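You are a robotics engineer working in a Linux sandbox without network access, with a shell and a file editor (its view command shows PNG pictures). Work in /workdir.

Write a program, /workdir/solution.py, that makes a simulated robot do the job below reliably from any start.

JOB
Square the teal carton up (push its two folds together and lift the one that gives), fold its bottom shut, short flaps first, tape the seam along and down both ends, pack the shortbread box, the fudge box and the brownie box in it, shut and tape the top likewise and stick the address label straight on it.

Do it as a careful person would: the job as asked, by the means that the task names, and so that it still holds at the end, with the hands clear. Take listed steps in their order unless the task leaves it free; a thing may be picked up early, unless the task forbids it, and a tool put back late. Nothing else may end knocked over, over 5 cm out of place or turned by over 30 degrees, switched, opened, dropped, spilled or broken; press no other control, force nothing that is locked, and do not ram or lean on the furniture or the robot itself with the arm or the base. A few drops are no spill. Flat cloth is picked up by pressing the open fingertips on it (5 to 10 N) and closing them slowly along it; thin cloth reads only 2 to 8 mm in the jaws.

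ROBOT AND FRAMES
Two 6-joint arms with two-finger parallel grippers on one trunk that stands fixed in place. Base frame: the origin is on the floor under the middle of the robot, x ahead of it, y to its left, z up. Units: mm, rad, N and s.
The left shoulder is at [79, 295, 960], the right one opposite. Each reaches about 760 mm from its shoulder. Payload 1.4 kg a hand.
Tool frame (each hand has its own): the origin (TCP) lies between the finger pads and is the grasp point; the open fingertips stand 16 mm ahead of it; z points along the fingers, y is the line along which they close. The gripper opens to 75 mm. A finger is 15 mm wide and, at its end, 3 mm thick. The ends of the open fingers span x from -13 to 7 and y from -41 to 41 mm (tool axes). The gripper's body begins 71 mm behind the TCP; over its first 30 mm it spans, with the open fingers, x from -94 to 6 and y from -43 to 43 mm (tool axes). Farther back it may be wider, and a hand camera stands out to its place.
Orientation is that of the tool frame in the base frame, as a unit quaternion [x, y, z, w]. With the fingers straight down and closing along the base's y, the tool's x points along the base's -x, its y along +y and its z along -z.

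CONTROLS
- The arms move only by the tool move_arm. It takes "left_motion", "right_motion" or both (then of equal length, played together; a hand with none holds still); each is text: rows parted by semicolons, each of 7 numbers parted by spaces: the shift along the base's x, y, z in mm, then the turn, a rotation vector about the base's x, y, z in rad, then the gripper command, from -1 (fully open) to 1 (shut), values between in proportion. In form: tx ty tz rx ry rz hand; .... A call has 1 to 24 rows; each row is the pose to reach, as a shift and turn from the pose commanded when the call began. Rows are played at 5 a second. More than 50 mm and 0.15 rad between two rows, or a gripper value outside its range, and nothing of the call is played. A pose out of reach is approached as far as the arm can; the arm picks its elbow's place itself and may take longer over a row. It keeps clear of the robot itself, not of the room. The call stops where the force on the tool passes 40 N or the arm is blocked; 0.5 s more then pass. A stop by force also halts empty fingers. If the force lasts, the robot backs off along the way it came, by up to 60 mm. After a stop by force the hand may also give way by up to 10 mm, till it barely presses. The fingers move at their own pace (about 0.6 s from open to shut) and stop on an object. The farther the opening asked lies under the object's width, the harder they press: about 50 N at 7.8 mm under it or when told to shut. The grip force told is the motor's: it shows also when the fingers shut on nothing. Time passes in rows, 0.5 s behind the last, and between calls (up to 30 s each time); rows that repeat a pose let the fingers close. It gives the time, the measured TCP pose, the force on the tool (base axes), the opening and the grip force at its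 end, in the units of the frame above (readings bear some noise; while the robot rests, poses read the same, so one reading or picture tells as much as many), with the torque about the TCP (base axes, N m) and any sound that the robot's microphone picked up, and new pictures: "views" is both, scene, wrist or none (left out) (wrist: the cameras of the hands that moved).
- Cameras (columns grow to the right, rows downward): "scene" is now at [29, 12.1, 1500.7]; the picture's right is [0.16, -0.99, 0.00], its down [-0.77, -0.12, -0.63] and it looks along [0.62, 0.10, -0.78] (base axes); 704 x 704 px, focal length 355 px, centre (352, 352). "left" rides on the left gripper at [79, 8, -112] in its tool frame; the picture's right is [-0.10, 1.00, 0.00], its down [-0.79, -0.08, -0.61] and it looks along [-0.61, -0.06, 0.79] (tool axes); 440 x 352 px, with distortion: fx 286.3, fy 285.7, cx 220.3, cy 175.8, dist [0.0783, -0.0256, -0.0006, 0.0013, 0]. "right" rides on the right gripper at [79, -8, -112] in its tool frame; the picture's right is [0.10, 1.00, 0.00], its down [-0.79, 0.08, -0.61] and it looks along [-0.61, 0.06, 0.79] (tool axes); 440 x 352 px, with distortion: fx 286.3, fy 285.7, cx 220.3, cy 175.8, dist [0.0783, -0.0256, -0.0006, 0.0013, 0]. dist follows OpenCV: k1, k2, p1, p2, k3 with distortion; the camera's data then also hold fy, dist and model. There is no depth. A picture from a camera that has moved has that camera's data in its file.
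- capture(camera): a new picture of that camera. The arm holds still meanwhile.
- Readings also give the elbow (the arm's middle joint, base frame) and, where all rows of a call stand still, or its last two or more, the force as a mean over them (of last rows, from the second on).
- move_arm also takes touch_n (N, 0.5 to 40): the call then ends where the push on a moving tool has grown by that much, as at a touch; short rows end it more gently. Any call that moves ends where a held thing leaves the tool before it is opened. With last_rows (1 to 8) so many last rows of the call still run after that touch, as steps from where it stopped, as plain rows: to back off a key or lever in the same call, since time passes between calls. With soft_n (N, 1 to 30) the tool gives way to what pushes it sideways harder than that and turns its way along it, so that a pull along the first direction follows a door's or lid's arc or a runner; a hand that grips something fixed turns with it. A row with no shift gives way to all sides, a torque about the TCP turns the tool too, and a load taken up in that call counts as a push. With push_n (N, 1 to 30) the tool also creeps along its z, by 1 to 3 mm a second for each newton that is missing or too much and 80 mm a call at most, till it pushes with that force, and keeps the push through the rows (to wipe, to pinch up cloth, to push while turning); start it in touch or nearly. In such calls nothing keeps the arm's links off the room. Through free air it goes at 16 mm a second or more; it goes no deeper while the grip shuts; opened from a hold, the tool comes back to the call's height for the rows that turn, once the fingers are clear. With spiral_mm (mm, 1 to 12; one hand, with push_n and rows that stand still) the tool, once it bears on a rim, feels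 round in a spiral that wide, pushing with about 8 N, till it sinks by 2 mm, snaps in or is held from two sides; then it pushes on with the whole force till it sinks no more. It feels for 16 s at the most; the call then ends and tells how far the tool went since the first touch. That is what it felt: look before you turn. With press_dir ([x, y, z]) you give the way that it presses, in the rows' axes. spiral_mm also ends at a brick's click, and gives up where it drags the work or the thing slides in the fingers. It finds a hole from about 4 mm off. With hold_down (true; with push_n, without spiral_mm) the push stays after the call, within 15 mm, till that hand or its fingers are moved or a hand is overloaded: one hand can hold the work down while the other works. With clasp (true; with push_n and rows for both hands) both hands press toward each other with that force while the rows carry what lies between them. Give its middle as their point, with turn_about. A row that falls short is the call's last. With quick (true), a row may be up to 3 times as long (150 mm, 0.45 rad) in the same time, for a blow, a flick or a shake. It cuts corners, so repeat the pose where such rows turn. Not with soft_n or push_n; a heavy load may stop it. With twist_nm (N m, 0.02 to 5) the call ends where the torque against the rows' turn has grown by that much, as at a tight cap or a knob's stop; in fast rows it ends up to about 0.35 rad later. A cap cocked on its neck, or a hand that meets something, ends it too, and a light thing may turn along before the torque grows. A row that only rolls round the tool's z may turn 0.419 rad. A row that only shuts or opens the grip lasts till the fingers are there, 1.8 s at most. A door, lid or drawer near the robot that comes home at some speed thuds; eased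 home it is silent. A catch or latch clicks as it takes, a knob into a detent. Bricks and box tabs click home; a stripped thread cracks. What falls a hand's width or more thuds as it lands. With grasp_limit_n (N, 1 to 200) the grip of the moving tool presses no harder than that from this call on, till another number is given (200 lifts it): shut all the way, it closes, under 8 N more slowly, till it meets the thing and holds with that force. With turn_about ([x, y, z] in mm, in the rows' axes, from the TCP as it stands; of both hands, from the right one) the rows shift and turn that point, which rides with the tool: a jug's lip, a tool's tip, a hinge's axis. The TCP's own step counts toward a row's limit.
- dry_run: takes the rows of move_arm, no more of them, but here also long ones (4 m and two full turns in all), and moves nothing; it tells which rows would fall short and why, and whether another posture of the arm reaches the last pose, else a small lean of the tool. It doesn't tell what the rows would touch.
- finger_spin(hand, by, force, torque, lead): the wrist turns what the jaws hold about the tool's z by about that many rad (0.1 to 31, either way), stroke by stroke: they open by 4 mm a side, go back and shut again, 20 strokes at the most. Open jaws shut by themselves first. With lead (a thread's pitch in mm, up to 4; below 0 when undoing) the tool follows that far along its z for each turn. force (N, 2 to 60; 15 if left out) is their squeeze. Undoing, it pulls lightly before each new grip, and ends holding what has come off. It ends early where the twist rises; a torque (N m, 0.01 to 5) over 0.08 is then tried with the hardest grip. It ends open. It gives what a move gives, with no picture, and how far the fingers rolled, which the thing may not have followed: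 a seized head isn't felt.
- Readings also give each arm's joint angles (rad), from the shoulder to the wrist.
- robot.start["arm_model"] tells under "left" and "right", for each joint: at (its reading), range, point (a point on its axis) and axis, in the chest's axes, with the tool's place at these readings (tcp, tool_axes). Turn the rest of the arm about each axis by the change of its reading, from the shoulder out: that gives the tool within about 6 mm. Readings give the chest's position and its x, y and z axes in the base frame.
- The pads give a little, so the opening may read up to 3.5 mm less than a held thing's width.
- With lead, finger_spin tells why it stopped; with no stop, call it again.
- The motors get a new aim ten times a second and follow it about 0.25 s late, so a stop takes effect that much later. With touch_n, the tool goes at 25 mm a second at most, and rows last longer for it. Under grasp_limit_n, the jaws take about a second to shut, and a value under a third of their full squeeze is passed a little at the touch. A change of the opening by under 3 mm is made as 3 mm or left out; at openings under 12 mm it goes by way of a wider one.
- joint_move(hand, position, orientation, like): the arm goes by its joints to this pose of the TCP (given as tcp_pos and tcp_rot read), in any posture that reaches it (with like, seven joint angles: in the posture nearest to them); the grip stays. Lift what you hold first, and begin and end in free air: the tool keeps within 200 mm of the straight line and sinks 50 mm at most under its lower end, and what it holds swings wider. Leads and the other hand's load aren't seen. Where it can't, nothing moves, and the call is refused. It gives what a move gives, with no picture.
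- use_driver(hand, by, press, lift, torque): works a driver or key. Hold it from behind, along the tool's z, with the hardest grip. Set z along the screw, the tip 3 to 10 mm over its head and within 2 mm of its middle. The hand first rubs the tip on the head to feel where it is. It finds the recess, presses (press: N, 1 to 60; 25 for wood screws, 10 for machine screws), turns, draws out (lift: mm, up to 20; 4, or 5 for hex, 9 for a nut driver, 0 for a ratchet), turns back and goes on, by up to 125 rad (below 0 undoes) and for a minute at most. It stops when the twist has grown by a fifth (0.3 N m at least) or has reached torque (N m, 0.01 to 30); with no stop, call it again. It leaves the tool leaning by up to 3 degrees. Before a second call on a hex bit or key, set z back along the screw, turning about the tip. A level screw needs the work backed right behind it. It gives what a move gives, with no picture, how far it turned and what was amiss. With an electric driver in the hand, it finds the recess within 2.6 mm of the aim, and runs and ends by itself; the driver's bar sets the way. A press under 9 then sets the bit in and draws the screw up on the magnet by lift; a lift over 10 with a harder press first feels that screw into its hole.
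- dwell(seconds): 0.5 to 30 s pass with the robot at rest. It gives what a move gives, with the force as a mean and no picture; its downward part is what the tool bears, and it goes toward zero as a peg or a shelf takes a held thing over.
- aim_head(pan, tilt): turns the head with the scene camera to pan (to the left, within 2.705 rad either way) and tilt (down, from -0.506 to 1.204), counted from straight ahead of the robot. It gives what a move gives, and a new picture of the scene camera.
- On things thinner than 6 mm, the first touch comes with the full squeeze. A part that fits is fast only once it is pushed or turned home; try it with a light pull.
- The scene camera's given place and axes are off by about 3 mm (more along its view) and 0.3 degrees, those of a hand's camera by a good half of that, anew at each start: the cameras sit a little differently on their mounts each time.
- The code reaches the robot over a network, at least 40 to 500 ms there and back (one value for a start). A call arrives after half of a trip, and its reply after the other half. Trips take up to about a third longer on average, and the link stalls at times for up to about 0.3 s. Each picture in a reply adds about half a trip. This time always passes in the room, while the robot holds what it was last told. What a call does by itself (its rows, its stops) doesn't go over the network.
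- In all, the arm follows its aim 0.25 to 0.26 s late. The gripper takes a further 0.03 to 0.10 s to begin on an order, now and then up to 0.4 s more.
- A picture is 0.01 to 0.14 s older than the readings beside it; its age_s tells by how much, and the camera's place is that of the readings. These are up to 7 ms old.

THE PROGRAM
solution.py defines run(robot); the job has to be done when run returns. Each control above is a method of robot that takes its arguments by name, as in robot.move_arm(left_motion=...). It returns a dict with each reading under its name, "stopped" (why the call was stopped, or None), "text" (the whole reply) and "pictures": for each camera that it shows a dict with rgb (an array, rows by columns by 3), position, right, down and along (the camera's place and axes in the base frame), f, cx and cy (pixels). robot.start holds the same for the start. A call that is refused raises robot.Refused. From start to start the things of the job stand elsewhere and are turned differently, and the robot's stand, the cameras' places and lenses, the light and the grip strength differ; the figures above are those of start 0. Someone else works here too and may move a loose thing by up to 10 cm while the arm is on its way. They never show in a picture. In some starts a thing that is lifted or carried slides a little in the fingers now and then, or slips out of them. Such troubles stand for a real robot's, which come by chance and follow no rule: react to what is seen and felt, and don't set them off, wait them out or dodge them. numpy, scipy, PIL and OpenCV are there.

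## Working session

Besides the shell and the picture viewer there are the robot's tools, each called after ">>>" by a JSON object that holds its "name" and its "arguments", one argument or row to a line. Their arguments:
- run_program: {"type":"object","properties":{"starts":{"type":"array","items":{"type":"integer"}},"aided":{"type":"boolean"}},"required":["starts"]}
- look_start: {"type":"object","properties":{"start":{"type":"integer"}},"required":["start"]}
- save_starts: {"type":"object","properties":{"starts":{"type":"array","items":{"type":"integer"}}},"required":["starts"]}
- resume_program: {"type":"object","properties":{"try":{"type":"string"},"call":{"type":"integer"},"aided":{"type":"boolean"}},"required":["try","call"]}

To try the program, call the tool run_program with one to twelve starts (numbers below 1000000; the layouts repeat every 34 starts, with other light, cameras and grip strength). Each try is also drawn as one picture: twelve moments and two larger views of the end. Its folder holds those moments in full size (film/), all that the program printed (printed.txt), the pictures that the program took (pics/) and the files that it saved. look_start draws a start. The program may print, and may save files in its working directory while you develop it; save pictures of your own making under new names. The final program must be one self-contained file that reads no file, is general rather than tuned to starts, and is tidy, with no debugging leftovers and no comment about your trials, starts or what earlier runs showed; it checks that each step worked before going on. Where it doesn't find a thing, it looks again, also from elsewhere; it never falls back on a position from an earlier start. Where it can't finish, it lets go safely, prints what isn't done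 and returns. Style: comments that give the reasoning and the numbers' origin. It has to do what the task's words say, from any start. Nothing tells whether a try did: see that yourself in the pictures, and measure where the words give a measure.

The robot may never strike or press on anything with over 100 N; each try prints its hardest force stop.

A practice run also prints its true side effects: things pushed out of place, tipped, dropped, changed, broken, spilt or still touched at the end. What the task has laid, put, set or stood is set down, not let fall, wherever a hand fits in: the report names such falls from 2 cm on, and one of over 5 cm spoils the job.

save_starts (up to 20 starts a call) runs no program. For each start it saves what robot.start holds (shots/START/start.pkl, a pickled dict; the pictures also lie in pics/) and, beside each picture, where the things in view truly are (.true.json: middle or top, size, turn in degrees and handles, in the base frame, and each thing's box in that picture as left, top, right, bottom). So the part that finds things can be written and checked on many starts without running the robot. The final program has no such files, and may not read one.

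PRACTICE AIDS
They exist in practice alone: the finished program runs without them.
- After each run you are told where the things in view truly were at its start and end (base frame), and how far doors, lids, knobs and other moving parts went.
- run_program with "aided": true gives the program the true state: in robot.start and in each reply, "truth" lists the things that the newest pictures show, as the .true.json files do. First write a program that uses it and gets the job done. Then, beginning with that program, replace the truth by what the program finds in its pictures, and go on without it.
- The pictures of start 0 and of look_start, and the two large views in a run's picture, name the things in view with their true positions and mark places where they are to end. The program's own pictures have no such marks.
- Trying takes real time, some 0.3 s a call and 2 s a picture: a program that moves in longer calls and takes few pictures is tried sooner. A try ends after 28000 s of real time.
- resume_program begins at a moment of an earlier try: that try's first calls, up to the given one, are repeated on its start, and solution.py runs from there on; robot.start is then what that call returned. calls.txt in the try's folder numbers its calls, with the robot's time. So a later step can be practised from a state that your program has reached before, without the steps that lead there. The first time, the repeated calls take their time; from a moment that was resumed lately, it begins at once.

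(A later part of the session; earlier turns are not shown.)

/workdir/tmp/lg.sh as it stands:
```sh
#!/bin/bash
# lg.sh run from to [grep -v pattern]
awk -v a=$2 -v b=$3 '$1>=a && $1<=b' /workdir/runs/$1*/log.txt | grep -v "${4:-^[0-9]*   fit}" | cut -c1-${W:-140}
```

```bash
cd /workdir; sed -n 1,150p v2/f_tape.py
```

```text
# ------------------------------------------------------------------ taping

ROLLER = 12.0
GUN_BALLS = vec([[x, 29, 0, 19] for x in (-280, -250, -220, -190)] + [[0, 0, z, 13] for z in (-17, 17)] + [[-40, 22, 0, 30]]
                + [[-113 + 25 * np.cos(a), 58 + 25 * np.sin(a), 0, 38] for a in rad(np.arange(0, 360, 60))])


def gun_grip(lean, way, along):
    """Fingertips and tool axes, in the gun's axes, for a grip on its handle; way 1 has the camera toward the nose."""
    return vec(along - 235, 29, -17), axes(vec(np.sin(lean), 0, -np.cos(lean)), x=way * X)


GRIP_POINT, GRIP_AXES = gun_grip(rad(10), 1, 52)


def gun_key(roller, G, force=ZERO):
    p, R = roller + G @ GRIP_POINT, G @ GRIP_AXES
    return Key(p, R, 0, force, cross(roller - p, force) / 1000, GUN_WEIGHT, (GUN_CENTRE - GRIP_POINT) @ GRIP_AXES)


def gun_held():
    return np.column_stack([(GUN_BALLS[:, :3] - GRIP_POINT) @ GRIP_AXES, GUN_BALLS[:, 3]])


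def pivot_keys(place, to, way, lean):
    """The gun is turned and slid where it lies."""
    p, R = gun_grip(lean, way, 40)
    return [Key(roller + G @ p + 3 * Z, G @ R) for roller, G in (gun_at(*now) for now in np.linspace(place, to, 9))]


def plan_pivot(place, to, blocks):
    def margins(way, v):
        keys = [k.but(width=48) for k in pivot_keys(place, to, way, *v)[::4]]
        return np.r_[rate({'right': keys + [k.but(70 * Z) for k in keys[::2]]}, blocks, spare=40), 40 - 30 * abs(v[0])]
    way, v, margin = best_of(margins, [(way, [0], [-0.6], [0.6]) for way in (1, -1)], 25)
    return pivot_keys(place, to, way, *v), margin


STATION = vec(470, -130)  # where both arms reach the standing carton best


def work_place(place, blocks):
    """The wrist can't roll to the working grip until the gun's nose points well to the left; a far gun comes nearer too."""
    def worth(to):
        key = gun_key(*gun_at(*to))
        nose = min(b.distance(gun_at(*to)[0]) for b in blocks) - 10
        return merit(np.r_[rate({'right': [key, key.but(100 * Z)]}, blocks, spare=40), nose]) - norm((to - place) * (0.08, 0.08, 8))
    # It also makes way for the carton, by 90 mm at most: the table goes on for at least 115 mm beyond it.
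    ys = np.maximum(np.minimum(place[1] + vec(0, 35, 70), STATION[1] - 295), place[1] - 90)
    return max((vec(place[0] - x, y, yaw) for x in (0, 35, 70) for y in set(ys) for yaw in rad(np.arange(35, 100, 8))), key=worth)


def gun_axes(ahead, pitch):
    """The gun standing on its roller; at a pitch over a right angle its handle leans ahead."""
    nose, side = ahead * np.cos(pitch) - Z * np.sin(pitch), cross(Z, ahead)
    return np.column_stack([nose, cross(side, nose), side])


def lid(c):
    """The middle of the seam on a standing carton whose upper flaps are shut."""
    return c.middle + (RIM['long'] + CARD / 2) * Z


WALL = LONG / 2 + CARD + ROLLER  # from the middle of the seam to the roller on an end wall
LEG = 50.0  # of tape down each end
LAST_PITCH = rad(146)  # at less than 135 degrees the blade meets the far wall


def tape_axes(c):
    """x along the seam, toward the left end, and z up."""
    return axes(Z, x=-c.R[:, 0])


def tape_key(c, at, pitch, force=ZERO):
    """The roller at a place and with a force, both in the seam's axes."""
    F = tape_axes(c)
    return gun_key(lid(c) + F @ at, gun_axes(F[:, 0], pitch), F @ force)


def long_edges(c):
    """Where the free edges of the near and the far long flap stand, across the seam."""
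    return vec([side * ((SHORT + CARD) / 2 - FLAP * np.sin(c.flaps[upper_end(c), wall])) for side, wall in zip((-1, 1), long_walls(c))])


def seam_key(c, dip, angle):
    """The left hand's fingertips, one on each long flap 60 mm from its crease, near the left end; at first they are centred on the gap."""
    aside = np.interp(angle, rad([40, 64]), (long_edges(c).mean(), 0))
    p = lid(c) - 60 * c.R[:, 0] + aside * cross(Z, c.R[:, 0]) + (60 * np.cos(angle) + 7 * np.cos(dip)) * Z
    width = min(75, SHORT + CARD - 120 * np.sin(angle))
    return Key(p, axes(heading(c.yaw, dip), y=cross(Z, c.R[:, 0])), width, -14 * np.sin(angle) * Z)


def plan_seam(c, things):
    def keys(dip):
        return [seam_key(c, dip, angle) for angle in rad([40, 52, 64, 76, 90])]
    return keys(max(rad([50, 46, 42, 38, 34]), key=lambda dip: 20 * dip + min(15, rate({'left': keys(dip)}, things).min())))


def steady_key(c, v):
    """The left hand presses on the far flap, clear of the gun."""
    along, aside, turn, dip, roll = v
    z = heading(c.yaw + turn, dip)
    R = axes(z, y=cross(Z, z)) @ spin(2, roll)
    return Key(lid(c) - along * c.R[:, 0] + aside * cross(Z, c.R[:, 0]) + R @ (np.clip(3 * R[2], -1, 1) * (7, 3, 0)), R, 0, -13 * Z)


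def plan_steady(c, things):
    keys = [tape_key(c, vec(x, 0, z), pitch, -4 * Z) for x, z, pitch in ((0, ROLLER, rad(118)), (WALL + 10, 18, LAST_PITCH), (WALL, -LEG, LAST_PITCH))]
    body, gun = [c.body()], gun_held()

    def margins(_, v):
        key = steady_key(c, v)
        hand = arm_balls('left', solve('left', [key])[0], np.zeros(1))[0]
        gap = min((cdist(k.p + gun[:, :3] @ k.R.T, hand) - RADII - gun[:, 3:]).min() for k in keys)
        return np.r_[rate({'left': [key] * 3, 'right': keys}, things, lambda i: body, 25), gap]
    choices = [(None, [70, 55, -0.55, 0.55, roll], [20, 40, -1.2, 0.45, -2], [80, 58, 0.3, 1.3, 2]) for roll in (-1.3, -0.5, 0.3)]
    _, v, margin = best_of(margins, choices, 150)
    return steady_key(c, v), margin


class Roller:
    """Leads the gun's roller by the joints' readings, in the seam's axes, and listens to the tape."""

    def __init__(self, arms, c):
        self.arms, self.c = arms, c
        self.offset, self.heard = np.zeros(3), ''

    def place(self):
        tip, R = self.arms.pose('right')
        return (tip - R @ GRIP_AXES.T @ GRIP_POINT - lid(self.c)) @ tape_axes(self.c)

    def has_heard(self, sound):
        """Whether that sound was made since the last time of asking."""
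        heard, self.heard = self.heard, ''
        return sound in heard

    def insist(self, step, **paths):
        """While the tape joins gun and carton there is no way back, so a move that was stopped is made again."""
        arms = self.arms
        for left in (2, 1, 0):
            try:
                return arms.move(step, **paths)
            except Trouble as trouble:
                if not left or arms.opening('right') < 15:
                    raise
                if isinstance(trouble, Short):
                    # The robot keeps its arms apart by their commanded poses, and that of the left arm rises as it presses less.
                    arms.move(step, left=arms.goal['left'].but(force=arms.goal['left'].force / 2))
```

```bash
cd /workdir; W=120 tmp/lg.sh 094_start34 206 290 XXX | grep -v "  fit"; echo; W=120 tmp/lg.sh 094_start37 240 280 XXX | grep -v "  fit"
```

```text
207   hold flap 2.9
210   carton 30 0.92 495,-79 y-47 t1 s90 f44,90,44,90 true 503,-78 y-47 t1 s90 f44,90,44,90
210 ===== 4 tape the bottom 604.8
210 TAKE_GUN
210 PIVOT_GUN
210    plan_pivot 43,109,83,125,39
212 again right tape gun 536,-393,15 true 540,-388,769,15
212    plan_pivot 44,108,83,125,38
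214   hold tape gun 22.0
220 again right tape gun 471,-425,59 true 483,-420,769,59
222   hold tape gun 22.0
225   hold tape gun 22.0
225 SHUT_LONG
227   carton 15 0.92 495,-81 y-47 t1 s90 f43,90,42,90 true 503,-78 y-46 t1 s90 f43,86,42,86
231   carton 25 0.85 495,-76 y-46 t1 s90 f90,90,90,90 true 500,-77 y-46 t1 s90 f90,90,90,90
231   carton 25 0.68 495,-76 y-46 t1 s90 f40,90,90,90 true 500,-77 y-46 t1 s90 f90,90,90,90
231   carton 25 0.78 494,-76 y-46 t1 s90 f90,90,40,90 true 500,-77 y-46 t1 s90 f90,90,90,90
231   seam tip -17,12,-8 34.6 33.5
231 RUN_TAPE
232   roll -135,-50,85 -138,-1,-52
233   roll -126,-50,85 -128,-1,-51
234   roll -120,-50,85 -121,1,-48  rip
235   roll -121,-25,85 -122,1,-28  rip
236   roll -121,-2,85 -120,1,-3  rip
237   roll -122,-2,85 -125,1,-2
238   roll -121,18,85 -122,-2,19
239   roll -105,18,86 -105,-2,20
240   roll -105,12,86 -105,2,9  rip
241   roll -105,12,86 -105,2,7
242   roll -75,12,95 -78,2,9  rip
243   roll -45,12,105 -45,1,10  rip
244    plan_steady 51,107,160,30,42,67,27,208,110,116,34,24
247   roll 0,12,118 1,0,12  rip, rip
248   roll 40,12,132 40,0,11  rip
249   roll 75,12,146 76,-1,12  rip
250   roll 95,12,146 94,0,12  rip
251   roll 97,14,146 97,-3,19
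252   roll 123,14,146 126,-2,18
253   roll 123,-10,146 126,-2,-8
254   roll 119,-10,146 113,4,-9  rip
255   roll 113,-10,146 111,0,-10
256   roll 113,-30,146 112,-3,-28
257   roll 113,-48,146 112,-3,-45
258   roll 113,-48,138 111,1,-50
259    ! None heard: snap
259   roll 113,-48,130 110,1,-49  snap
260   roll 123,-50,138 123,0,-52
261   roll 160,-50,138 160,0,-51
262   roll 160,60,110 160,0,59
262 PRINT trying again: a pose is out of the right arm's reach
262 LET_GO
263 PUT_BACK right
269   carton 30 0.90 497,-78 y-45 t1 s90 f90,90,90,90 true 497,-78 y-45 t1 s90 f90,90,90,90
269   carton 30 0.66 498,-78 y-45 t1 s90 f35,90,35,90 true 498,-78 y-45 t1 s90 f35,90,35,90
269   carton 30 0.90 497,-78 y-45 t1 s90 f90,90,90,90 true 497,-78 y-45 t1 s90 f90,90,90,90
275 locate tape gun 481,-421,58 true 488,-421,769,58
275 TAKE_GUN
278 again right tape gun 475,-427,58 true 488,-421,769,58
280   hold tape gun 22.0
283   hold tape gun 22.0
283 SHUT_LONG
285   carton 15 0.87 494,-79 y-46 t1 s90 f90,90,90,90 true 503,-78 y-46 t1 s90 f90,90,90,90
289   carton 25 0.92 497,-78 y-45 t1 s90 f90,90,90,90 true 503,-78 y-46 t1 s90 f90,90,90,90
289   carton 25 0.77 496,-78 y-45 t1 s90 f40,90,90,90 true 503,-78 y-46 t1 s90 f90,90,90,90
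289   carton 25 0.77 496,-78 y-45 t1 s90 f90,90,40,90 true 503,-78 y-46 t1 s90 f90,90,90,90
289   seam tip -31,25,-11 34.9 33.5
289 RUN_TAPE
290   roll -135,-50,85 -136,-2,-51

240 again right tape gun 359,-549,35 true 354,-553,769,34
242   hold tape gun 21.8
245   hold tape gun 21.8
245 SHUT_LONG
248   carton 15 0.89 489,-165 y-56 t1 s90 f42,90,41,90 true 488,-165 y-57 t1 s90 f43,86,41,86
252   carton 25 0.86 487,-160 y-56 t1 s90 f90,90,90,90 true 488,-165 y-57 t1 s90 f90,90,90,90
252   carton 25 0.74 487,-160 y-56 t1 s90 f38,90,90,90 true 488,-165 y-57 t1 s90 f90,90,90,90
252   carton 25 0.78 486,-160 y-56 t1 s90 f90,90,40,90 true 488,-165 y-57 t1 s90 f90,90,90,90
252   seam tip -8,10,-7 34.2 33.5
252 RUN_TAPE
253   roll -135,-50,85 -138,-1,-50
254   roll -126,-50,85 -127,0,-50
255   roll -120,-50,85 -115,1,-48  rip
256   roll -114,-25,85 -113,0,-26  rip
257   roll -114,-2,85 -103,-1,5  rip
258   roll -115,-2,85 -112,-2,7
259   roll -114,18,85 -109,0,18
260   roll -98,18,86 -103,0,21
261   roll -98,12,86 -99,6,9
262   roll -98,12,86 -97,4,6
263   roll -75,12,95 -79,0,7  rip
264   roll -45,12,105 -48,-1,8  rip, rip
265    plan_steady 19,50,159,22,32,66,44,208,110,116,25,8
268   roll 0,12,118 3,0,8  rip
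269   roll 40,12,132 39,1,8  rip, rip
270   roll 75,12,146 73,0,8  rip, rip
271   roll 102,12,146 100,1,8  rip
272   roll 104,11,146 105,0,12
274 PRINT trying again: left hand out of reach, approached as far as the arm can: row 1 (row 1: the arm would meet the o
274 LET_GO
275 PRINT TROUBLE Short('left hand out of reach, approached as far as the arm can: row 1 (row 1: the arm would meet the 
275 PRINT 1:75 2:118 3:165 4:230
```

```bash
cd /workdir; sed -n 150,218p v2/f_tape.py; grep -h "plan_steady" runs/094*/log.txt runs/084*/log.txt| cut -c1-100; for s in 58 54 60 43 35 73 ; do echo "== $s"; grep "seam tip\|roll -12.,-2,85\|roll -11.,-2,85\|strip good\|taped" runs/094_start$s/log.txt | cut -c1-80 | head -12; done
```

```text
                    arms.move(step, left=arms.goal['left'].but(force=arms.goal['left'].force / 2))
            finally:
                self.heard += ''.join(line for line in arms.reading['text'].splitlines() if line.startswith('heard'))

    def go(self, x, z, pitch, force=ZERO, free='', step=8):
        """What the roller misses across the seam, and along the axes named free, is made up for in the next move."""
        aim = vec(x, 0, z)
        self.insist(step, right=tape_key(self.c, aim + self.offset, pitch, force))
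        self.offset -= 0.6 * (self.place() - aim) * ['x' in free, True, 'z' in free]


def taped(view, c):
    """Whether both ends and the middle of the seam look less teal than the flaps beside them."""
    def teal(x, ys):
        return view.amount('teal', [lid(c) + tape_axes(c) @ vec(x + dx, y, 0) for dx in (-15, 0, 15) for y in ys])
    return all(teal(x, (-8, 0, 8)) < 0.15 + 0.5 * teal(x, (-52, -44, 44, 52)) for x in (-80, 0, 80))


# ---------------------------------------------------------------- labelling

LABEL_ASIDE = 42.0  # from the seam, on the flap toward the robot, as the leaflet shows it
# The fingertips' way as the label is laid: back from where its far end is to lie, and up from the lid.
LAYING = ((61, 70), (61, 52), (62, 44), (68, 35), (73, 24), (77, 12), (78, 5))


def pinch_key(label, side, dip):
    """The jaws above and below the label's overhanging end, 12 mm in."""
    return Key(label.at(-33, 0, -2), axes(heading(azimuth(label.R[:, 0]), dip), x=side * label.R[:, 1]), 26)


def peel_keys(label, key):
    return [key.but(label.R @ vec(shift), width=0) for shift in ((-5, 0, 10), (-10, 0, 25), (-30, 0, 55), (-50, 0, 75))]


def label_place(c):
    return Block(lid(c) - LABEL_ASIDE * cross(Z, c.R[:, 0]), spin(2, c.yaw), (90, 56, 0.3))


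def lay_keys(c, side, way):
    """The label hangs from the jaws; its far end sticks first, and the rest is lowered without slack."""
    place = label_place(c)
    R = axes(heading(c.yaw, rad(30)), x=side * place.R[:, 1])
    return [Key(place.at(45 - back, 0, up), R) for back, up in way]


def plan_label(label, c, things):
    def margins(side, v):
        key = pinch_key(label, side, *v)
        return np.r_[rate({'left': [key.but(-40 * key.R[:, 2]), key, peel_keys(label, key)[-1]]}, things + [c.body()], spare=30),
                     rate({'left': lay_keys(c, side, LAYING[::6])}, things, lambda i: [c.body()], 30), 30 - 60 * abs(v[0] - 0.42)]
    side, v, margin = best_of(margins, [(side, [0.42], [0.25], [0.55]) for side in (1, -1)], 20)
    return side, v[0], margin


def press_keys(points, turns, width, force, v):
    """The fingertips side by side on level surfaces, pressing down; the hand turns with the thing it presses on."""
    way, dip = v
    R = axes(heading(way, dip), y=heading(way + np.pi / 2))
    return [Key(p + 7 * np.cos(dip) * Z, spin(2, turn) @ R, width, force) for p, turn in zip(points, turns)]


def plan_press(points, turns, width, blocks, ways, hands=HANDS):
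    """The hand and its keys for pressing on these points; ways are the ranges of the azimuths in which it may point."""
    def margins(hand, v):
        keys = press_keys(points[::len(points) - 1], turns[::len(turns) - 1], width, -6 * Z, v)
        return np.r_[rate({hand: keys + [k.but(40 * Z, force=ZERO) for k in keys]}, blocks, spare=25, table=False), 30 * v[1]]
    choices = [(hand, [(low + high) / 2, dip], [low, 0.6], [high, 1.5]) for hand in hands for low, high in ways for dip in (0.85, 1.3)]
    hand, v, margin = best_of(margins, choices, 50)
    return hand, press_keys(points, turns, width, ZERO, v), margin
244    plan_steady 51,107,160,30,42,67,27,208,110,116,34,24
302    plan_steady 52,106,160,30,41,66,28,208,110,116,38,26
365    plan_steady 35,132,159,23,31,64,65,208,110,116,39,20
466    plan_steady 33,128,159,23,31,64,67,208,110,116,39,21
309    plan_steady 57,75,160,29,37,67,21,208,110,116,34,20
265    plan_steady 19,50,159,22,32,66,44,208,110,116,25,8
297    plan_steady 50,75,160,30,42,64,11,208,110,116,47,36
631    plan_steady 58,73,138,35,58,17,12,133,110,117,71,47
248    plan_steady 58,77,162,29,37,68,18,208,110,116,31,19
456    plan_steady 68,97,137,34,51,22,4,133,110,117,61,45
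240    plan_steady 49,104,160,30,43,66,9,208,110,116,39,30
492    plan_steady 65,115,136,34,51,22,10,133,110,117,61,43
267    plan_steady 51,106,160,30,46,69,10,208,110,116,32,28
469    plan_steady 48,82,92,32,45,34,17,133,110,116,39,39
300    plan_steady 66,56,162,26,26,66,50,208,110,116,21,11
354    plan_steady 55,112,188,18,33,65,54,208,110,116,23,12
409    plan_steady 55,112,188,18,31,65,61,208,110,116,26,14
464    plan_steady 35,74,159,22,30,64,66,208,110,116,33,17
254    plan_steady 50,76,160,30,46,66,10,208,110,116,43,35
525    plan_steady 53,50,104,23,43,43,25,133,110,116,27,31
325    plan_steady 50,61,160,30,41,65,9,208,110,116,42,32
304    plan_steady 55,104,171,32,46,57,4,208,110,116,59,41
307    plan_steady 51,79,160,30,39,63,27,208,110,116,42,31
519    plan_steady 57,62,107,34,47,26,18,133,110,117,53,42
== 58
227   seam tip -13,13,-7 34.8 33.5
232   roll -120,-2,85 -120,0,-4
233   roll -121,-2,85 -123,1,-4
261 strip good True
267 taped True 0,100 0,100 0,100
479   seam tip -13,11,-7 34.0 33.5
484   roll -122,-2,85 -120,1,-3
485   roll -123,-2,85 -124,0,-3
513 strip good True
519 taped True 0,100 0,100 0,100
== 54
235   seam tip -13,12,-6 34.6 33.5
240   roll -122,-2,85 -118,0,1  rip
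241   roll -123,-2,85 -120,1,4
269 strip good True
275 taped True 0,100 0,100 0,100
443   seam tip -9,9,-5 34.6 33.5
448   roll -122,-2,85 -113,-1,3
449   roll -123,-2,85 -120,-3,5  rip
477 strip good True
483 taped True 0,100 0,100 0,100
== 60
254   seam tip -9,10,-5 34.4 33.5
259   roll -118,-2,85 -118,1,-4  rip
260   roll -119,-2,85 -121,1,-4
288 strip good True
294 taped True 0,100 0,100 0,100
456   seam tip -11,12,-4 34.0 33.5
461   roll -119,-2,85 -117,0,-2
462   roll -120,-2,85 -122,-1,0
489 strip good True
495 taped True 0,100 0,100 0,100
== 43
284   seam tip -14,14,-4 33.8 33.5
289   roll -128,-2,85 -129,1,-3  rip
290   roll -129,-2,85 -129,0,4  rip
318 strip good True
324 taped True 0,100 0,100 0,100
618   seam tip -15,13,-3 33.6 33.5
623   roll -126,-2,85 -127,2,-4
624   roll -127,-2,85 -131,1,-1
652 strip good True
658 taped True 0,100 0,100 0,100
== 35
296   seam tip -12,14,-5 33.1 33.5
301   roll -124,-2,85 -124,1,-3
302   roll -125,-2,85 -127,0,1
330 strip good True
336 taped True 0,100 0,100 0,100
== 73
287   seam tip -14,8,-8 34.0 33.5
292   roll -117,-2,85 -117,-2,0
293   roll -118,-2,85 -120,-1,1
341   seam tip -24,22,-12 34.2 33.5
346   roll -116,-2,85 -116,0,-1  rip
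347   roll -117,-2,85 -119,0,0
396   seam tip -30,26,-14 33.5 33.5
401   roll -117,-2,85 -118,-1,-2  rip
402   roll -118,-2,85 -121,1,-2
451   seam tip -32,21,-9 34.3 33.5
456   roll -117,-2,85 -116,-2,2  rip
457   roll -118,-2,85 -120,-2,2
```

```bash
cd /workdir; W=130 tmp/lg.sh 094_start13 225 316 XXX | grep -v "  fit"; echo; W=130 tmp/lg.sh 094_start43 480 660 XXX | grep -v "  fit\|roll"
```

```text
226   carton 30 0.86 457,-281 y-62 t1 s90 f-31,90,43,90 true 461,-279 y-61 t1 s87 f-32,90,43,89
226 BEND front
226    plan_bend ('left', '55,38,161,21,45,68')
229   carton 12 0.81 456,-282 y-62 t1 s90 f-31,90,43,90 true 461,-279 y-61 t1 s87 f-32,84,44,89
230   hold flap 2.7
236   hold flap 2.7
240   carton 30 0.95 458,-277 y-62 t1 s90 f44,90,40,90 true 462,-277 y-62 t1 s90 f42,90,40,86
240 ===== 4 tape the bottom 647.9
240 TAKE_GUN
240 PIVOT_GUN
240    plan_pivot 55,-36,76,125,28
242 again right tape gun 440,-576,6 true 410,-578,769,5
242    plan_pivot 55,-36,76,125,28
244   hold tape gun 21.8
250 again right tape gun 346,-525,35 true 349,-527,769,35
252   hold tape gun 21.8
255   hold tape gun 21.8
255 SHUT_LONG
255 PRINT trying again: a pose is out of the left arm's reach
255 LET_GO
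255 PUT_BACK right
261   carton 30 0.88 457,-277 y-62 t1 s90 f44,90,39,90 true 462,-277 y-62 t1 s90 f42,90,39,86
261   carton 30 0.85 459,-277 y-62 t1 s90 f36,90,35,90 true 462,-277 y-62 t1 s90 f42,90,35,86
261   carton 30 0.74 459,-278 y-62 t1 s90 f90,90,90,90 true 462,-277 y-62 t1 s90 f42,90,90,86
269 locate tape gun 352,-529,34 true 349,-529,769,35
269 TAKE_GUN
271 again right tape gun 348,-528,34 true 349,-529,769,35
273   hold tape gun 21.8
276   hold tape gun 21.8
276 SHUT_LONG
276 PRINT trying again: a pose is out of the left arm's reach
276 LET_GO
276 PUT_BACK right
282   carton 30 0.91 457,-277 y-62 t1 s90 f44,90,39,90 true 462,-277 y-62 t1 s90 f42,90,39,86
282   carton 30 0.88 457,-277 y-62 t1 s90 f38,90,38,90 true 462,-277 y-62 t1 s90 f42,90,38,86
282   carton 30 0.74 458,-278 y-62 t1 s90 f90,90,90,90 true 462,-277 y-62 t1 s90 f42,90,90,86
290 locate tape gun 353,-535,34 true 350,-533,769,35
290 TAKE_GUN
290 PIVOT_GUN
290    plan_pivot 67,-27,48,125,27
292 again right tape gun 352,-528,34 true 350,-533,769,35
292    plan_pivot 65,-24,31,125,22
294   hold tape gun 21.9
299 again right tape gun 352,-521,34 true 353,-526,769,34
301   hold tape gun 21.8
304   hold tape gun 21.8
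304 SHUT_LONG
304 PRINT trying again: a pose is out of the left arm's reach
304 LET_GO
304 PUT_BACK right
310   carton 30 0.88 457,-277 y-62 t1 s90 f44,90,39,90 true 462,-277 y-62 t1 s90 f42,90,39,86
310   carton 30 0.85 459,-277 y-62 t1 s90 f36,90,35,90 true 462,-277 y-62 t1 s90 f42,90,35,86
310   carton 30 0.76 458,-278 y-62 t1 s90 f90,90,90,90 true 462,-277 y-62 t1 s90 f42,90,90,86
313 locate tape gun 393,-506,140 true 354,-525,769,34
313 TAKE_GUN
313 PIVOT_GUN
313    plan_pivot 13,-16,71,125,23
315 PRINT TROUBLE Trouble('the tape gun has moved') [('tape', 2413), ('strip', 2408), ('take_gun', 2305), ('pivot_gun', 2292), ('l
315 PRINT 1:98 2:130 3:173 4:240

480   hold flap 2.7
486   hold flap 2.5
490   carton 30 0.80 463,-128 y-45 t3 s90 f46,90,-5,90 true 463,-126 y-45 t3 s90 f46,90,-5,90
490 BEND back
490    plan_bend ('left', '17,22,93,17,60,68')
492   carton 12 0.85 461,-127 y-45 t3 s90 f46,90,-4,90 true 464,-126 y-46 t3 s90 f44,86,-1,86
493   hold flap 2.7
499   hold flap 2.7
503   carton 30 0.75 462,-124 y-42 t3 s90 f47,90,42,90 true 463,-121 y-42 t3 s90 f47,90,42,90
503 ===== 8 tape the top 1547.8
503 TAKE_GUN
505 again right tape gun 375,-492,42 true 382,-486,769,44
507   hold tape gun 21.8
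510   hold tape gun 21.8
510 SHUT_LONG
512   carton 15 0.91 469,-128 y-43 t3 s90 f43,90,43,90 true 465,-119 y-42 t3 s90 f43,86,43,86
516   carton 25 0.61 465,-121 y-40 t3 s90 f90,90,90,90 true 464,-119 y-42 t3 s90 f90,90,90,90
516   carton 25 0.59 466,-122 y-39 t3 s90 f90,90,40,90 true 464,-119 y-42 t3 s90 f90,90,90,90
516   carton 25 0.69 464,-121 y-39 t3 s90 f40,90,90,90 true 464,-119 y-42 t3 s90 f90,90,90,90
516 PRINT trying again: the long flaps are not shut
516 LET_GO
517 PUT_BACK right
523   carton 30 0.74 462,-120 y-41 t3 s90 f50,90,45,90 true 464,-118 y-41 t3 s90 f50,90,45,90
523   carton 30 0.66 462,-120 y-41 t3 s90 f38,90,40,90 true 463,-118 y-41 t3 s90 f38,90,40,90
523   carton 30 0.57 465,-122 y-41 t3 s90 f90,90,90,90 true 464,-119 y-42 t3 s90 f90,90,90,90
529 locate tape gun 384,-495,57 true 380,-486,769,43
529 TAKE_GUN
529 PIVOT_GUN
529    plan_pivot 51,99,83,125,40
532 again right tape gun 370,-498,43 true 380,-486,769,43
532    plan_pivot 64,99,83,125,40
536   hold tape gun 21.8
542 again right tape gun 370,-494,43 true 379,-483,769,45
544   hold tape gun 21.8
547   hold tape gun 21.8
547 SHUT_LONG
549   carton 15 0.96 469,-125 y-43 t3 s90 f50,90,50,90 true 464,-115 y-41 t3 s90 f50,87,50,87
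553   carton 25 0.65 464,-117 y-40 t3 s90 f90,90,90,90 true 464,-115 y-41 t3 s90 f90,90,90,90
553   carton 25 0.70 465,-118 y-39 t3 s90 f90,90,41,90 true 464,-115 y-41 t3 s90 f90,90,90,90
553   carton 25 0.70 464,-117 y-39 t3 s90 f40,90,90,90 true 464,-115 y-41 t3 s90 f90,90,90,90
553 PRINT trying again: the long flaps are not shut
553 LET_GO
554 PUT_BACK right
560   carton 30 0.75 462,-117 y-41 t3 s90 f54,90,51,90 true 463,-115 y-41 t3 s90 f54,90,51,90
560   carton 30 0.61 462,-117 y-40 t3 s90 f36,90,40,90 true 462,-114 y-40 t3 s90 f36,90,40,90
560   carton 30 0.54 467,-120 y-40 t3 s90 f90,90,90,90 true 463,-115 y-41 t3 s90 f90,90,90,90
566 locate tape gun 381,-496,56 true 379,-487,769,44
566 TAKE_GUN
566 PIVOT_GUN
566    plan_pivot 51,99,83,125,40
569 again right tape gun 369,-500,41 true 379,-487,769,44
569    plan_pivot 64,99,83,125,40
573   hold tape gun 21.8
579 again right tape gun 370,-496,42 true 379,-485,769,44
581   hold tape gun 21.8
584   hold tape gun 21.8
584 SHUT_LONG
586   carton 15 0.93 469,-122 y-43 t3 s90 f52,90,52,90 true 463,-113 y-41 t3 s90 f52,87,52,87
590   carton 25 0.65 464,-115 y-39 t3 s90 f90,90,90,90 true 463,-113 y-41 t3 s90 f90,90,90,90
590   carton 25 0.63 464,-115 y-39 t3 s90 f90,90,40,90 true 463,-113 y-41 t3 s90 f90,90,90,90
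590   carton 25 0.73 463,-115 y-39 t3 s90 f40,90,90,90 true 463,-113 y-41 t3 s90 f90,90,90,90
590 PRINT trying again: the long flaps are not shut
590 LET_GO
591 PUT_BACK right
597   carton 30 0.77 462,-115 y-40 t3 s90 f55,90,53,90 true 463,-113 y-40 t3 s90 f55,90,53,90
597   carton 30 0.64 462,-114 y-40 t3 s90 f36,90,40,90 true 462,-112 y-40 t3 s90 f36,90,40,90
597   carton 30 0.59 464,-116 y-41 t3 s90 f90,90,90,90 true 463,-113 y-41 t3 s90 f90,90,90,90
605 locate tape gun 376,-495,41 true 379,-487,769,43
605 TAKE_GUN
607 again right tape gun 370,-498,42 true 379,-487,769,43
609   hold tape gun 21.8
612   hold tape gun 21.8
612 SHUT_LONG
614   carton 15 0.94 468,-122 y-43 t3 s90 f53,90,53,90 true 463,-112 y-41 t3 s90 f53,87,53,87
618   carton 25 0.68 464,-115 y-39 t3 s90 f90,90,90,90 true 463,-112 y-41 t3 s90 f90,90,90,90
618   carton 25 0.69 463,-115 y-39 t3 s90 f90,90,39,90 true 463,-112 y-41 t3 s90 f90,90,90,90
618   carton 25 0.70 463,-114 y-39 t3 s90 f40,90,90,90 true 463,-112 y-41 t3 s90 f90,90,90,90
618   seam tip -15,13,-3 33.6 33.5
618 RUN_TAPE
631    plan_steady 58,73,138,35,58,17,12,133,110,117,71,47
646    ! None heard: snap
652 strip good True
652 PUT_BACK right
658   carton 30 0.58 463,-113 y-39 t3 s90 f90,90,90,90 true 462,-111 y-39 t3 s90 f90,90,90,90
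658   carton 140 0.58 463,-113 y-39 t3 s90 f90,90,90,90 true 462,-111 y-39 t3 s90 f90,90,90,90
658 taped True 0,100 0,100 0,100
658 ===== 9 put the tape gun back 1990.4
658 PIVOT_GUN
658    plan_pivot 62,83,83,125,40
660 again right tape gun 376,-492,41 true 378,-489,769,43
660    plan_pivot 62,83,83,125,40
```

```bash
cd /workdir; W=130 tmp/lg.sh 094_start13 0 99 XXX | grep -v "scene 30\|scene 40" | head -40; echo; W=130 tmp/lg.sh 094_start46 108 130 XXX; echo;  W=130 tmp/lg.sh 094_start35 336 360 XXX
```

```text
0 ===== 0 look the table over 0.0
28   carton 12 1.00 370,-273 y-90 t0 s2 f0,0,0,0 true 375,-280 y-90 t0 s2 f0,0,0,0
28 calib 369,-279 y-89 t0 s2 f0,0,0,0 true 375,-280 y-90 t0 s2 f0,0,0,0 100,100,100,72,99,100,86,100,100 [ 0.8  0.1 -0.7] [ 0.5  0
31   fit right 30 481,-623,36 0.36 0.90
33   fit right 30 282,-475,-3 0.33 0.76
35   fit right 30 330,-628,5 0.49 0.89
38   fit right 30 303,-654,4 0.27 0.69
40   fit right 30 233,143,0 0.48 0.81
42   fit right 30 324,-631,4 0.49 0.96
42 locate label 324,-631,4 true 493,45,815,0
46   fit right 30 330,96,-27 0.56 0.81
50   fit left 30 318,90,-26 1.00 0.92
50 locate shortbread box 318,90,-26 true 329,86,759,-27,0
55   fit right 30 399,-39,-16 0.80 0.84
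59   fit left 30 394,-38,-16 1.00 1.00
59 locate fudge box 394,-38,-16 true 404,-41,756,-17,0
64   fit right 30 556,-169,-90 0.68 0.90
67   fit right 30 560,-166,91 0.97 0.91
67 locate brownie box 560,-166,91 true 560,-170,758,-90,0
72   fit right 30 415,-581,4 0.77 1.00
72 locate tape gun 415,-581,4 true 410,-578,769,5
97   carton 12 1.00 369,-278 y-90 t0 s2 f0,0,0,0 true 375,-280 y-90 t0 s2 f0,0,0,0
97 calib 367,-280 y-90 t0 s2 f0,0,0,0 true 375,-280 y-90 t0 s2 f0,0,0,0 100,100,100,98,99,98,97,98,100,100,100,100,100,100,100,92,
98   carton 30 1.00 368,-278 y-90 t0 s2 f0,0,0,0 true 375,-280 y-90 t0 s2 f0,0,0,0
98 ===== 1 make room 246.3
98 RELAY fudge box
98    plan_relay (77, 'right', -1, [-3.13, -0.54, 0.0, 0.0], '454,59,756')

114   carton 12 0.99 486,-300 y-87 t0 s2 f0,0,0,0 true 498,-299 y-87 t0 s2 f0,0,0,0
114 calib 479,-306 y-88 t0 s2 f0,0,0,0 true 498,-299 y-87 t0 s2 f0,0,0,0 97,97,100,100,90,92,100,100,100,99,97,100,89,97,100,100,9
115   carton 30 0.99 483,-302 y-87 t0 s2 f0,0,0,0 true 498,-299 y-87 t0 s2 f0,0,0,0
115 ===== 1 make room 298.4
115 RELAY shortbread box
115    plan_relay (51, 'right', -1, [-3.67, -0.74, 0.0, 0.0], '400,-630,759')
118   fit right 20 399,-25,88 1.00 0.65
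118 again right shortbread box 399,-25,88 true 413,-24,759,-91,0
120   hold shortbread box 49.3
121    ! stopped in row 4 (right hand): the held thing left the tool; the commanded pose is now the measured one
121 PRINT trying again: stopped in row 4 (right hand): the held thing left the tool; the commanded pose is now the measured one
121 LET_GO
121 PUT_BACK right
124 PRINT TROUBLE Short("right hand out of reach, approached as far as the arm can: row 1 (row 1: the arm can't take that pose fro
124 PRINT 1:115

336   carton 30 0.72 471,-113 y-50 t1 s90 f90,90,90,90 true 471,-113 y-50 t1 s90 f90,90,90,90
336 taped True 0,100 0,100 0,100
336 ===== 5 turn the carton over 943.4
336 LAY_DOWN
336    plan_lay_down 45,40,129,27,85,32,51,101,18,86,136,37
339   carton 12 0.72 469,-114 y-49 t1 s90 f90,90,90,90 true 474,-110 y-50 t1 s90 f90,90,90,90
347   carton 90 0.06 424,-143 y-82 t1 s90 f90,90,90,90 true 321,-162 y-75 t1 s90 f90,90,90,90
347   carton 90 0.19 372,-167 y-98 t2 s90 f90,90,90,90 true 334,-147 y-63 t2 s90 f90,90,90,90
350   carton 12 0.09 370,-161 y-98 t2 s90 f90,90,90,90 true 334,-147 y-63 t2 s90 f90,90,90,90
350   carton 12 0.13 423,-138 y-79 t1 s90 f90,90,90,90 true 313,-158 y-74 t1 s90 f90,90,90,90
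353   carton 30 0.23 352,-139 y-84 t2 s90 f90,90,90,90 true 334,-148 y-63 t2 s90 f90,90,90,90
353   carton 140 0.68 329,-148 y-64 t2 s90 f90,90,90,90 true 334,-148 y-63 t2 s90 f90,90,90,90
353 tumbled 329,-148 y-64 t2 s90 f90,90,90,90
353 STAND_UPRIGHT
353    plan_upright ('right', '-23,-34,107,11,125,8,22,177,119,24', array([26.31, -0.54,  0.21]))
354 PRINT trying again: right hand out of reach, approached as far as the arm can: row 24 (row 24: the arm would meet the robot's 
354 LET_GO
355 PRINT TROUBLE Short("right hand out of reach, approached as far as the arm can: row 1 (row 1: the arm would meet the robot's b
355 PRINT 1:74 2:143 3:210 4:275 5:336
```

View /workdir/runs/094_start35/film.png

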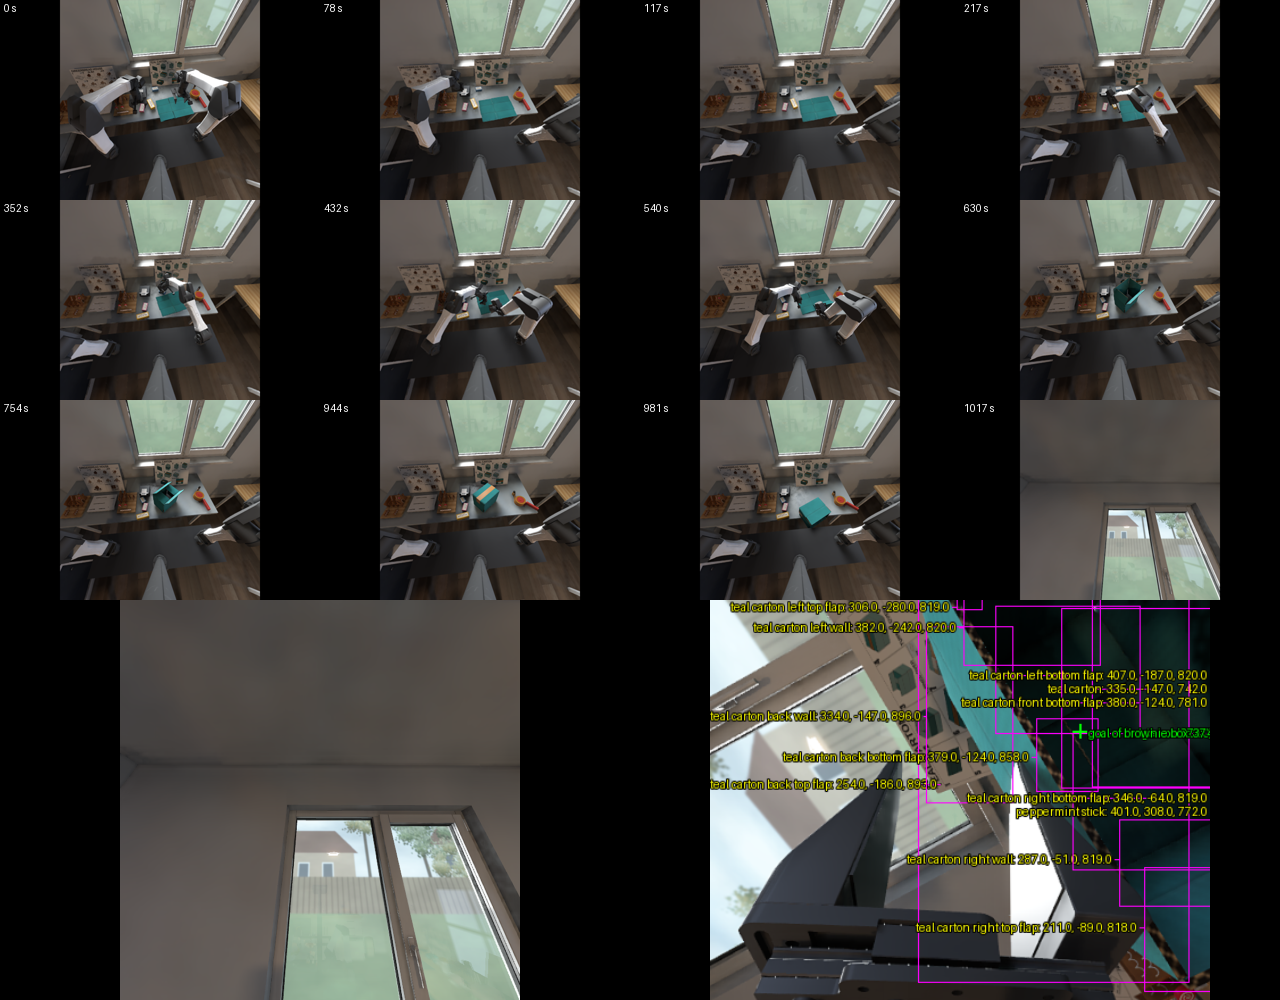

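```bash
cd /workdir; sed -n '/^def lay_down_keys\|^def tip_keys\|^def lay/,/^def plan_upright/p' v2/e_steps.py | head -90; sed -n 339,347p runs/094_start35/calls.txt; grep -h "plan_lay_down" runs/094*/log.txt runs/084*/log.txt runs/090*/log.txt;  grep -h "plan_upright" runs/094*/log.txt runs/084*/log.txt runs/090*/log.txt; grep -n "^def " v2/e_steps.py
```

```text
def lay_down_keys(c, to, v):
    """Lifted between two fingertips near its front wall, the carton tilts onto its back wall by its own weight.

    The edge on which it tilts is 180 mm from the fingertips, and hardly leaves the table.
    """
    start, end = [now.middle + now.R @ PIVOT for now in (c, to)]
    over = vec(*(end - 30 * cross(Z, to.R[:, 0]))[:2], TABLE + 192)
    paths = {}
    for hand in HANDS:
        keys = [clasp_key(now, hand, p, v) for now, p in ((c, start), (to, over), (to, end - 3 * Z))]
        first, last = [[k.but(-gap * unit(k.force), force=ZERO) for gap in (25, 0)] for k in keys[::2]]
        paths[hand] = first + [keys[0], keys[1].but(weight=0.5), keys[2]] + last[::-1]
    return paths


def plan_lay_down(c, to, things):
    # The ends of the carton sweep discs about the fingertips, which the hands keep off.
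    def margins(_, v):
        keys = {h: [k[i] for i in (0, 2, 3, 4, 6)] for h, k in lay_down_keys(c, to, v).items()}
        middles = (keys['left'][i].p / 2 + keys['right'][i].p / 2 for i in range(5))
        swept = [[Block(m, spin(2, now.yaw), (LONG + 2 * CARD, 300, 300))] for m, now in zip(middles, (c, c, to, to, to))]
        slant = [abs(k[1].R[:, :2].T @ unit(k[1].force)).min() for k in keys.values()]
        return np.r_[rate(keys, things, swept.__getitem__, 30), 150 * min(slant)]
    firsts = [[0.3, 0.55, 0, -1.0, 0.65, roll] for roll in (0.4, 1.0, 1.6)]
    _, v, margin = best_of(margins, [(None, first, [-0.7, 0.2, -1.8, -1.4, 0.2, -1.8], [0.7, 1.0, 1.8, 0.3, 1.2, 1.8]) for first in firsts], 150)
    return lay_down_keys(c, to, v), margin


def upright_keys(c, to, name, v, side):
    """A lying carton is taken by its upper flap, turned just above the table and stood on it.

    A level hand would have its wrist on the robot's plate, so it begins with a part of the turn.
    """
    aside, skew, begun = v
    grip = grip_key(c, name, c.flaps[name], 44, aside, skew, side)
    corners = np.vstack([b.corners() for b in c.blocks()]) - c.middle
    keys = []
    for part in np.linspace(begun, 1, 7):
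        turn = from_vector(part * to_vector(to.R @ c.R.T))
        middle = vec(*(c.middle + part * (to.middle - c.middle))[:2], TABLE + 14 - (corners @ turn[2]).min())
        keys.append(Key(middle + turn @ (grip.p - c.middle), turn @ grip.R, weight=1.0, centre=(c.middle - grip.p) @ grip.R))
    first, last = grip.but(R=keys[0].R, width=50), keys[-1].but(-14 * Z, weight=0, width=30)
    entry = first.but(45 * c.panels()[name].R[:, 1] - 15 * grip.R[:, 2])
    return [entry, first, first.but(8 * Z, width=0)] + keys + [last.but(width=0, force=-1.5 * Z), last, last.but(70 * Z)]


def plan_upright(c, to, things):
339 953.2 s capture
340 955.8 s move_arm
341 961.2 s move_arm
342 963.4 s dwell
343 968.0 s move_arm
344 970.2 s move_arm
345 975.9 s move_arm
346 980.9 s move_arm
347 981.2 s capture
336    plan_lay_down 45,40,129,27,85,32,51,101,18,86,136,37
324    plan_lay_down 50,45,117,29,87,36,46,109,15,84,138,37
275    plan_lay_down 38,36,131,33,88,33,54,121,17,87,141,39
267    plan_lay_down 49,53,131,28,86,33,41,108,16,85,138,37
294    plan_lay_down 42,57,130,26,82,34,45,113,19,86,138,36
281    plan_lay_down 37,31,79,32,88,33,39,106,17,86,144,32
352    plan_lay_down 37,31,123,29,87,26,57,91,16,85,138,27
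331    plan_lay_down 44,52,95,33,91,31,41,108,14,85,141,29
337    plan_lay_down 45,26,74,31,90,28,44,105,15,83,138,33
291    plan_lay_down 50,62,108,32,89,25,35,102,16,84,141,33
353    plan_upright ('right', '-23,-34,107,11,125,8,22,177,119,24', array([26.31, -0.54,  0.21]))
342    plan_upright ('left', '36,20,125,26,125,55,67,139,113,24', array([ 1.26, -1.1 ,  0.21]))
290    plan_upright ('left', '48,15,125,27,125,65,64,139,113,21', array([ 3.69, -1.1 ,  0.24]))
285    plan_upright ('left', '17,9,123,18,125,47,69,139,112,21', array([-11.22,  -1.1 ,   0.24]))
312    plan_upright ('left', '45,28,127,40,125,60,67,173,114,28', array([10.15, -0.88,  0.17]))
299    plan_upright ('left', '43,28,127,35,125,65,57,163,113,27', array([ 6.31, -0.95,  0.18]))
370    plan_upright ('left', '33,26,125,26,125,59,55,139,113,24', array([ 0.  , -1.1 ,  0.21]))
349    plan_upright ('left', '36,25,125,28,125,60,56,146,113,26', array([ 0.  , -1.05,  0.19]))
354    plan_upright ('left', '47,29,126,36,125,67,57,165,113,28', array([ 6.31, -0.93,  0.17]))
309    plan_upright ('left', '36,23,125,27,125,54,70,139,113,24', array([ 3.69, -1.1 ,  0.21]))
5:def flap_hand(c, dip, skew, side):
14:def lower_finger(p, R, width, force=ZERO):
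23:def crease(c, x=GRIP_X):
27:def raised(c, dip):
32:def flap_edge(c, angle, x=PRY_X):
37:def flap_key(c, dip, skew, side, x=GRIP_X, reach=GRIP_REACH, width=0.0):
41:def pick_flap_keys(c, v, side):
54:def entry_keys(c, lift, skew, side):
67:def swing_stages(c, v):
75:def swing_keys(c, v, side):
88:def overbend_stages(c):
92:def overbend_keys(c, lift, skew, side):
100:def with_flap(c, dip):
104:def camera_side(c):
108:def plan_pry(c, things):
117:def plan_swing(c, things):
134:def hanging(c, key):
139:def stand_keys(c, key, to, dip, skew, side):
162:def clasp_key(c, hand, pivot, v):
171:def lay_down_keys(c, to, v):
186:def plan_lay_down(c, to, things):
199:def upright_keys(c, to, name, v, side):
217:def plan_upright(c, to, things):
231:def long_walls(c):
236:def folded(c, walls, angle):
240:def on_flap(c, wall, angle, reach, aside):
247:def grip_key(c, name, angle, reach, aside, skew, side):
255:def bend_keys(c, wall, v, side):
270:def plan_bend(c, wall, things, rounds=80):
289:def short_key(c, hand, angle, push, v, lever=LEVER):
303:def short_state(c, hand, tip):
310:def plan_short(c, things, rounds=300):
322:def drag_keys(c, to, wall, v, side):
331:def plan_drag(c, to, things, rounds=40):
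```

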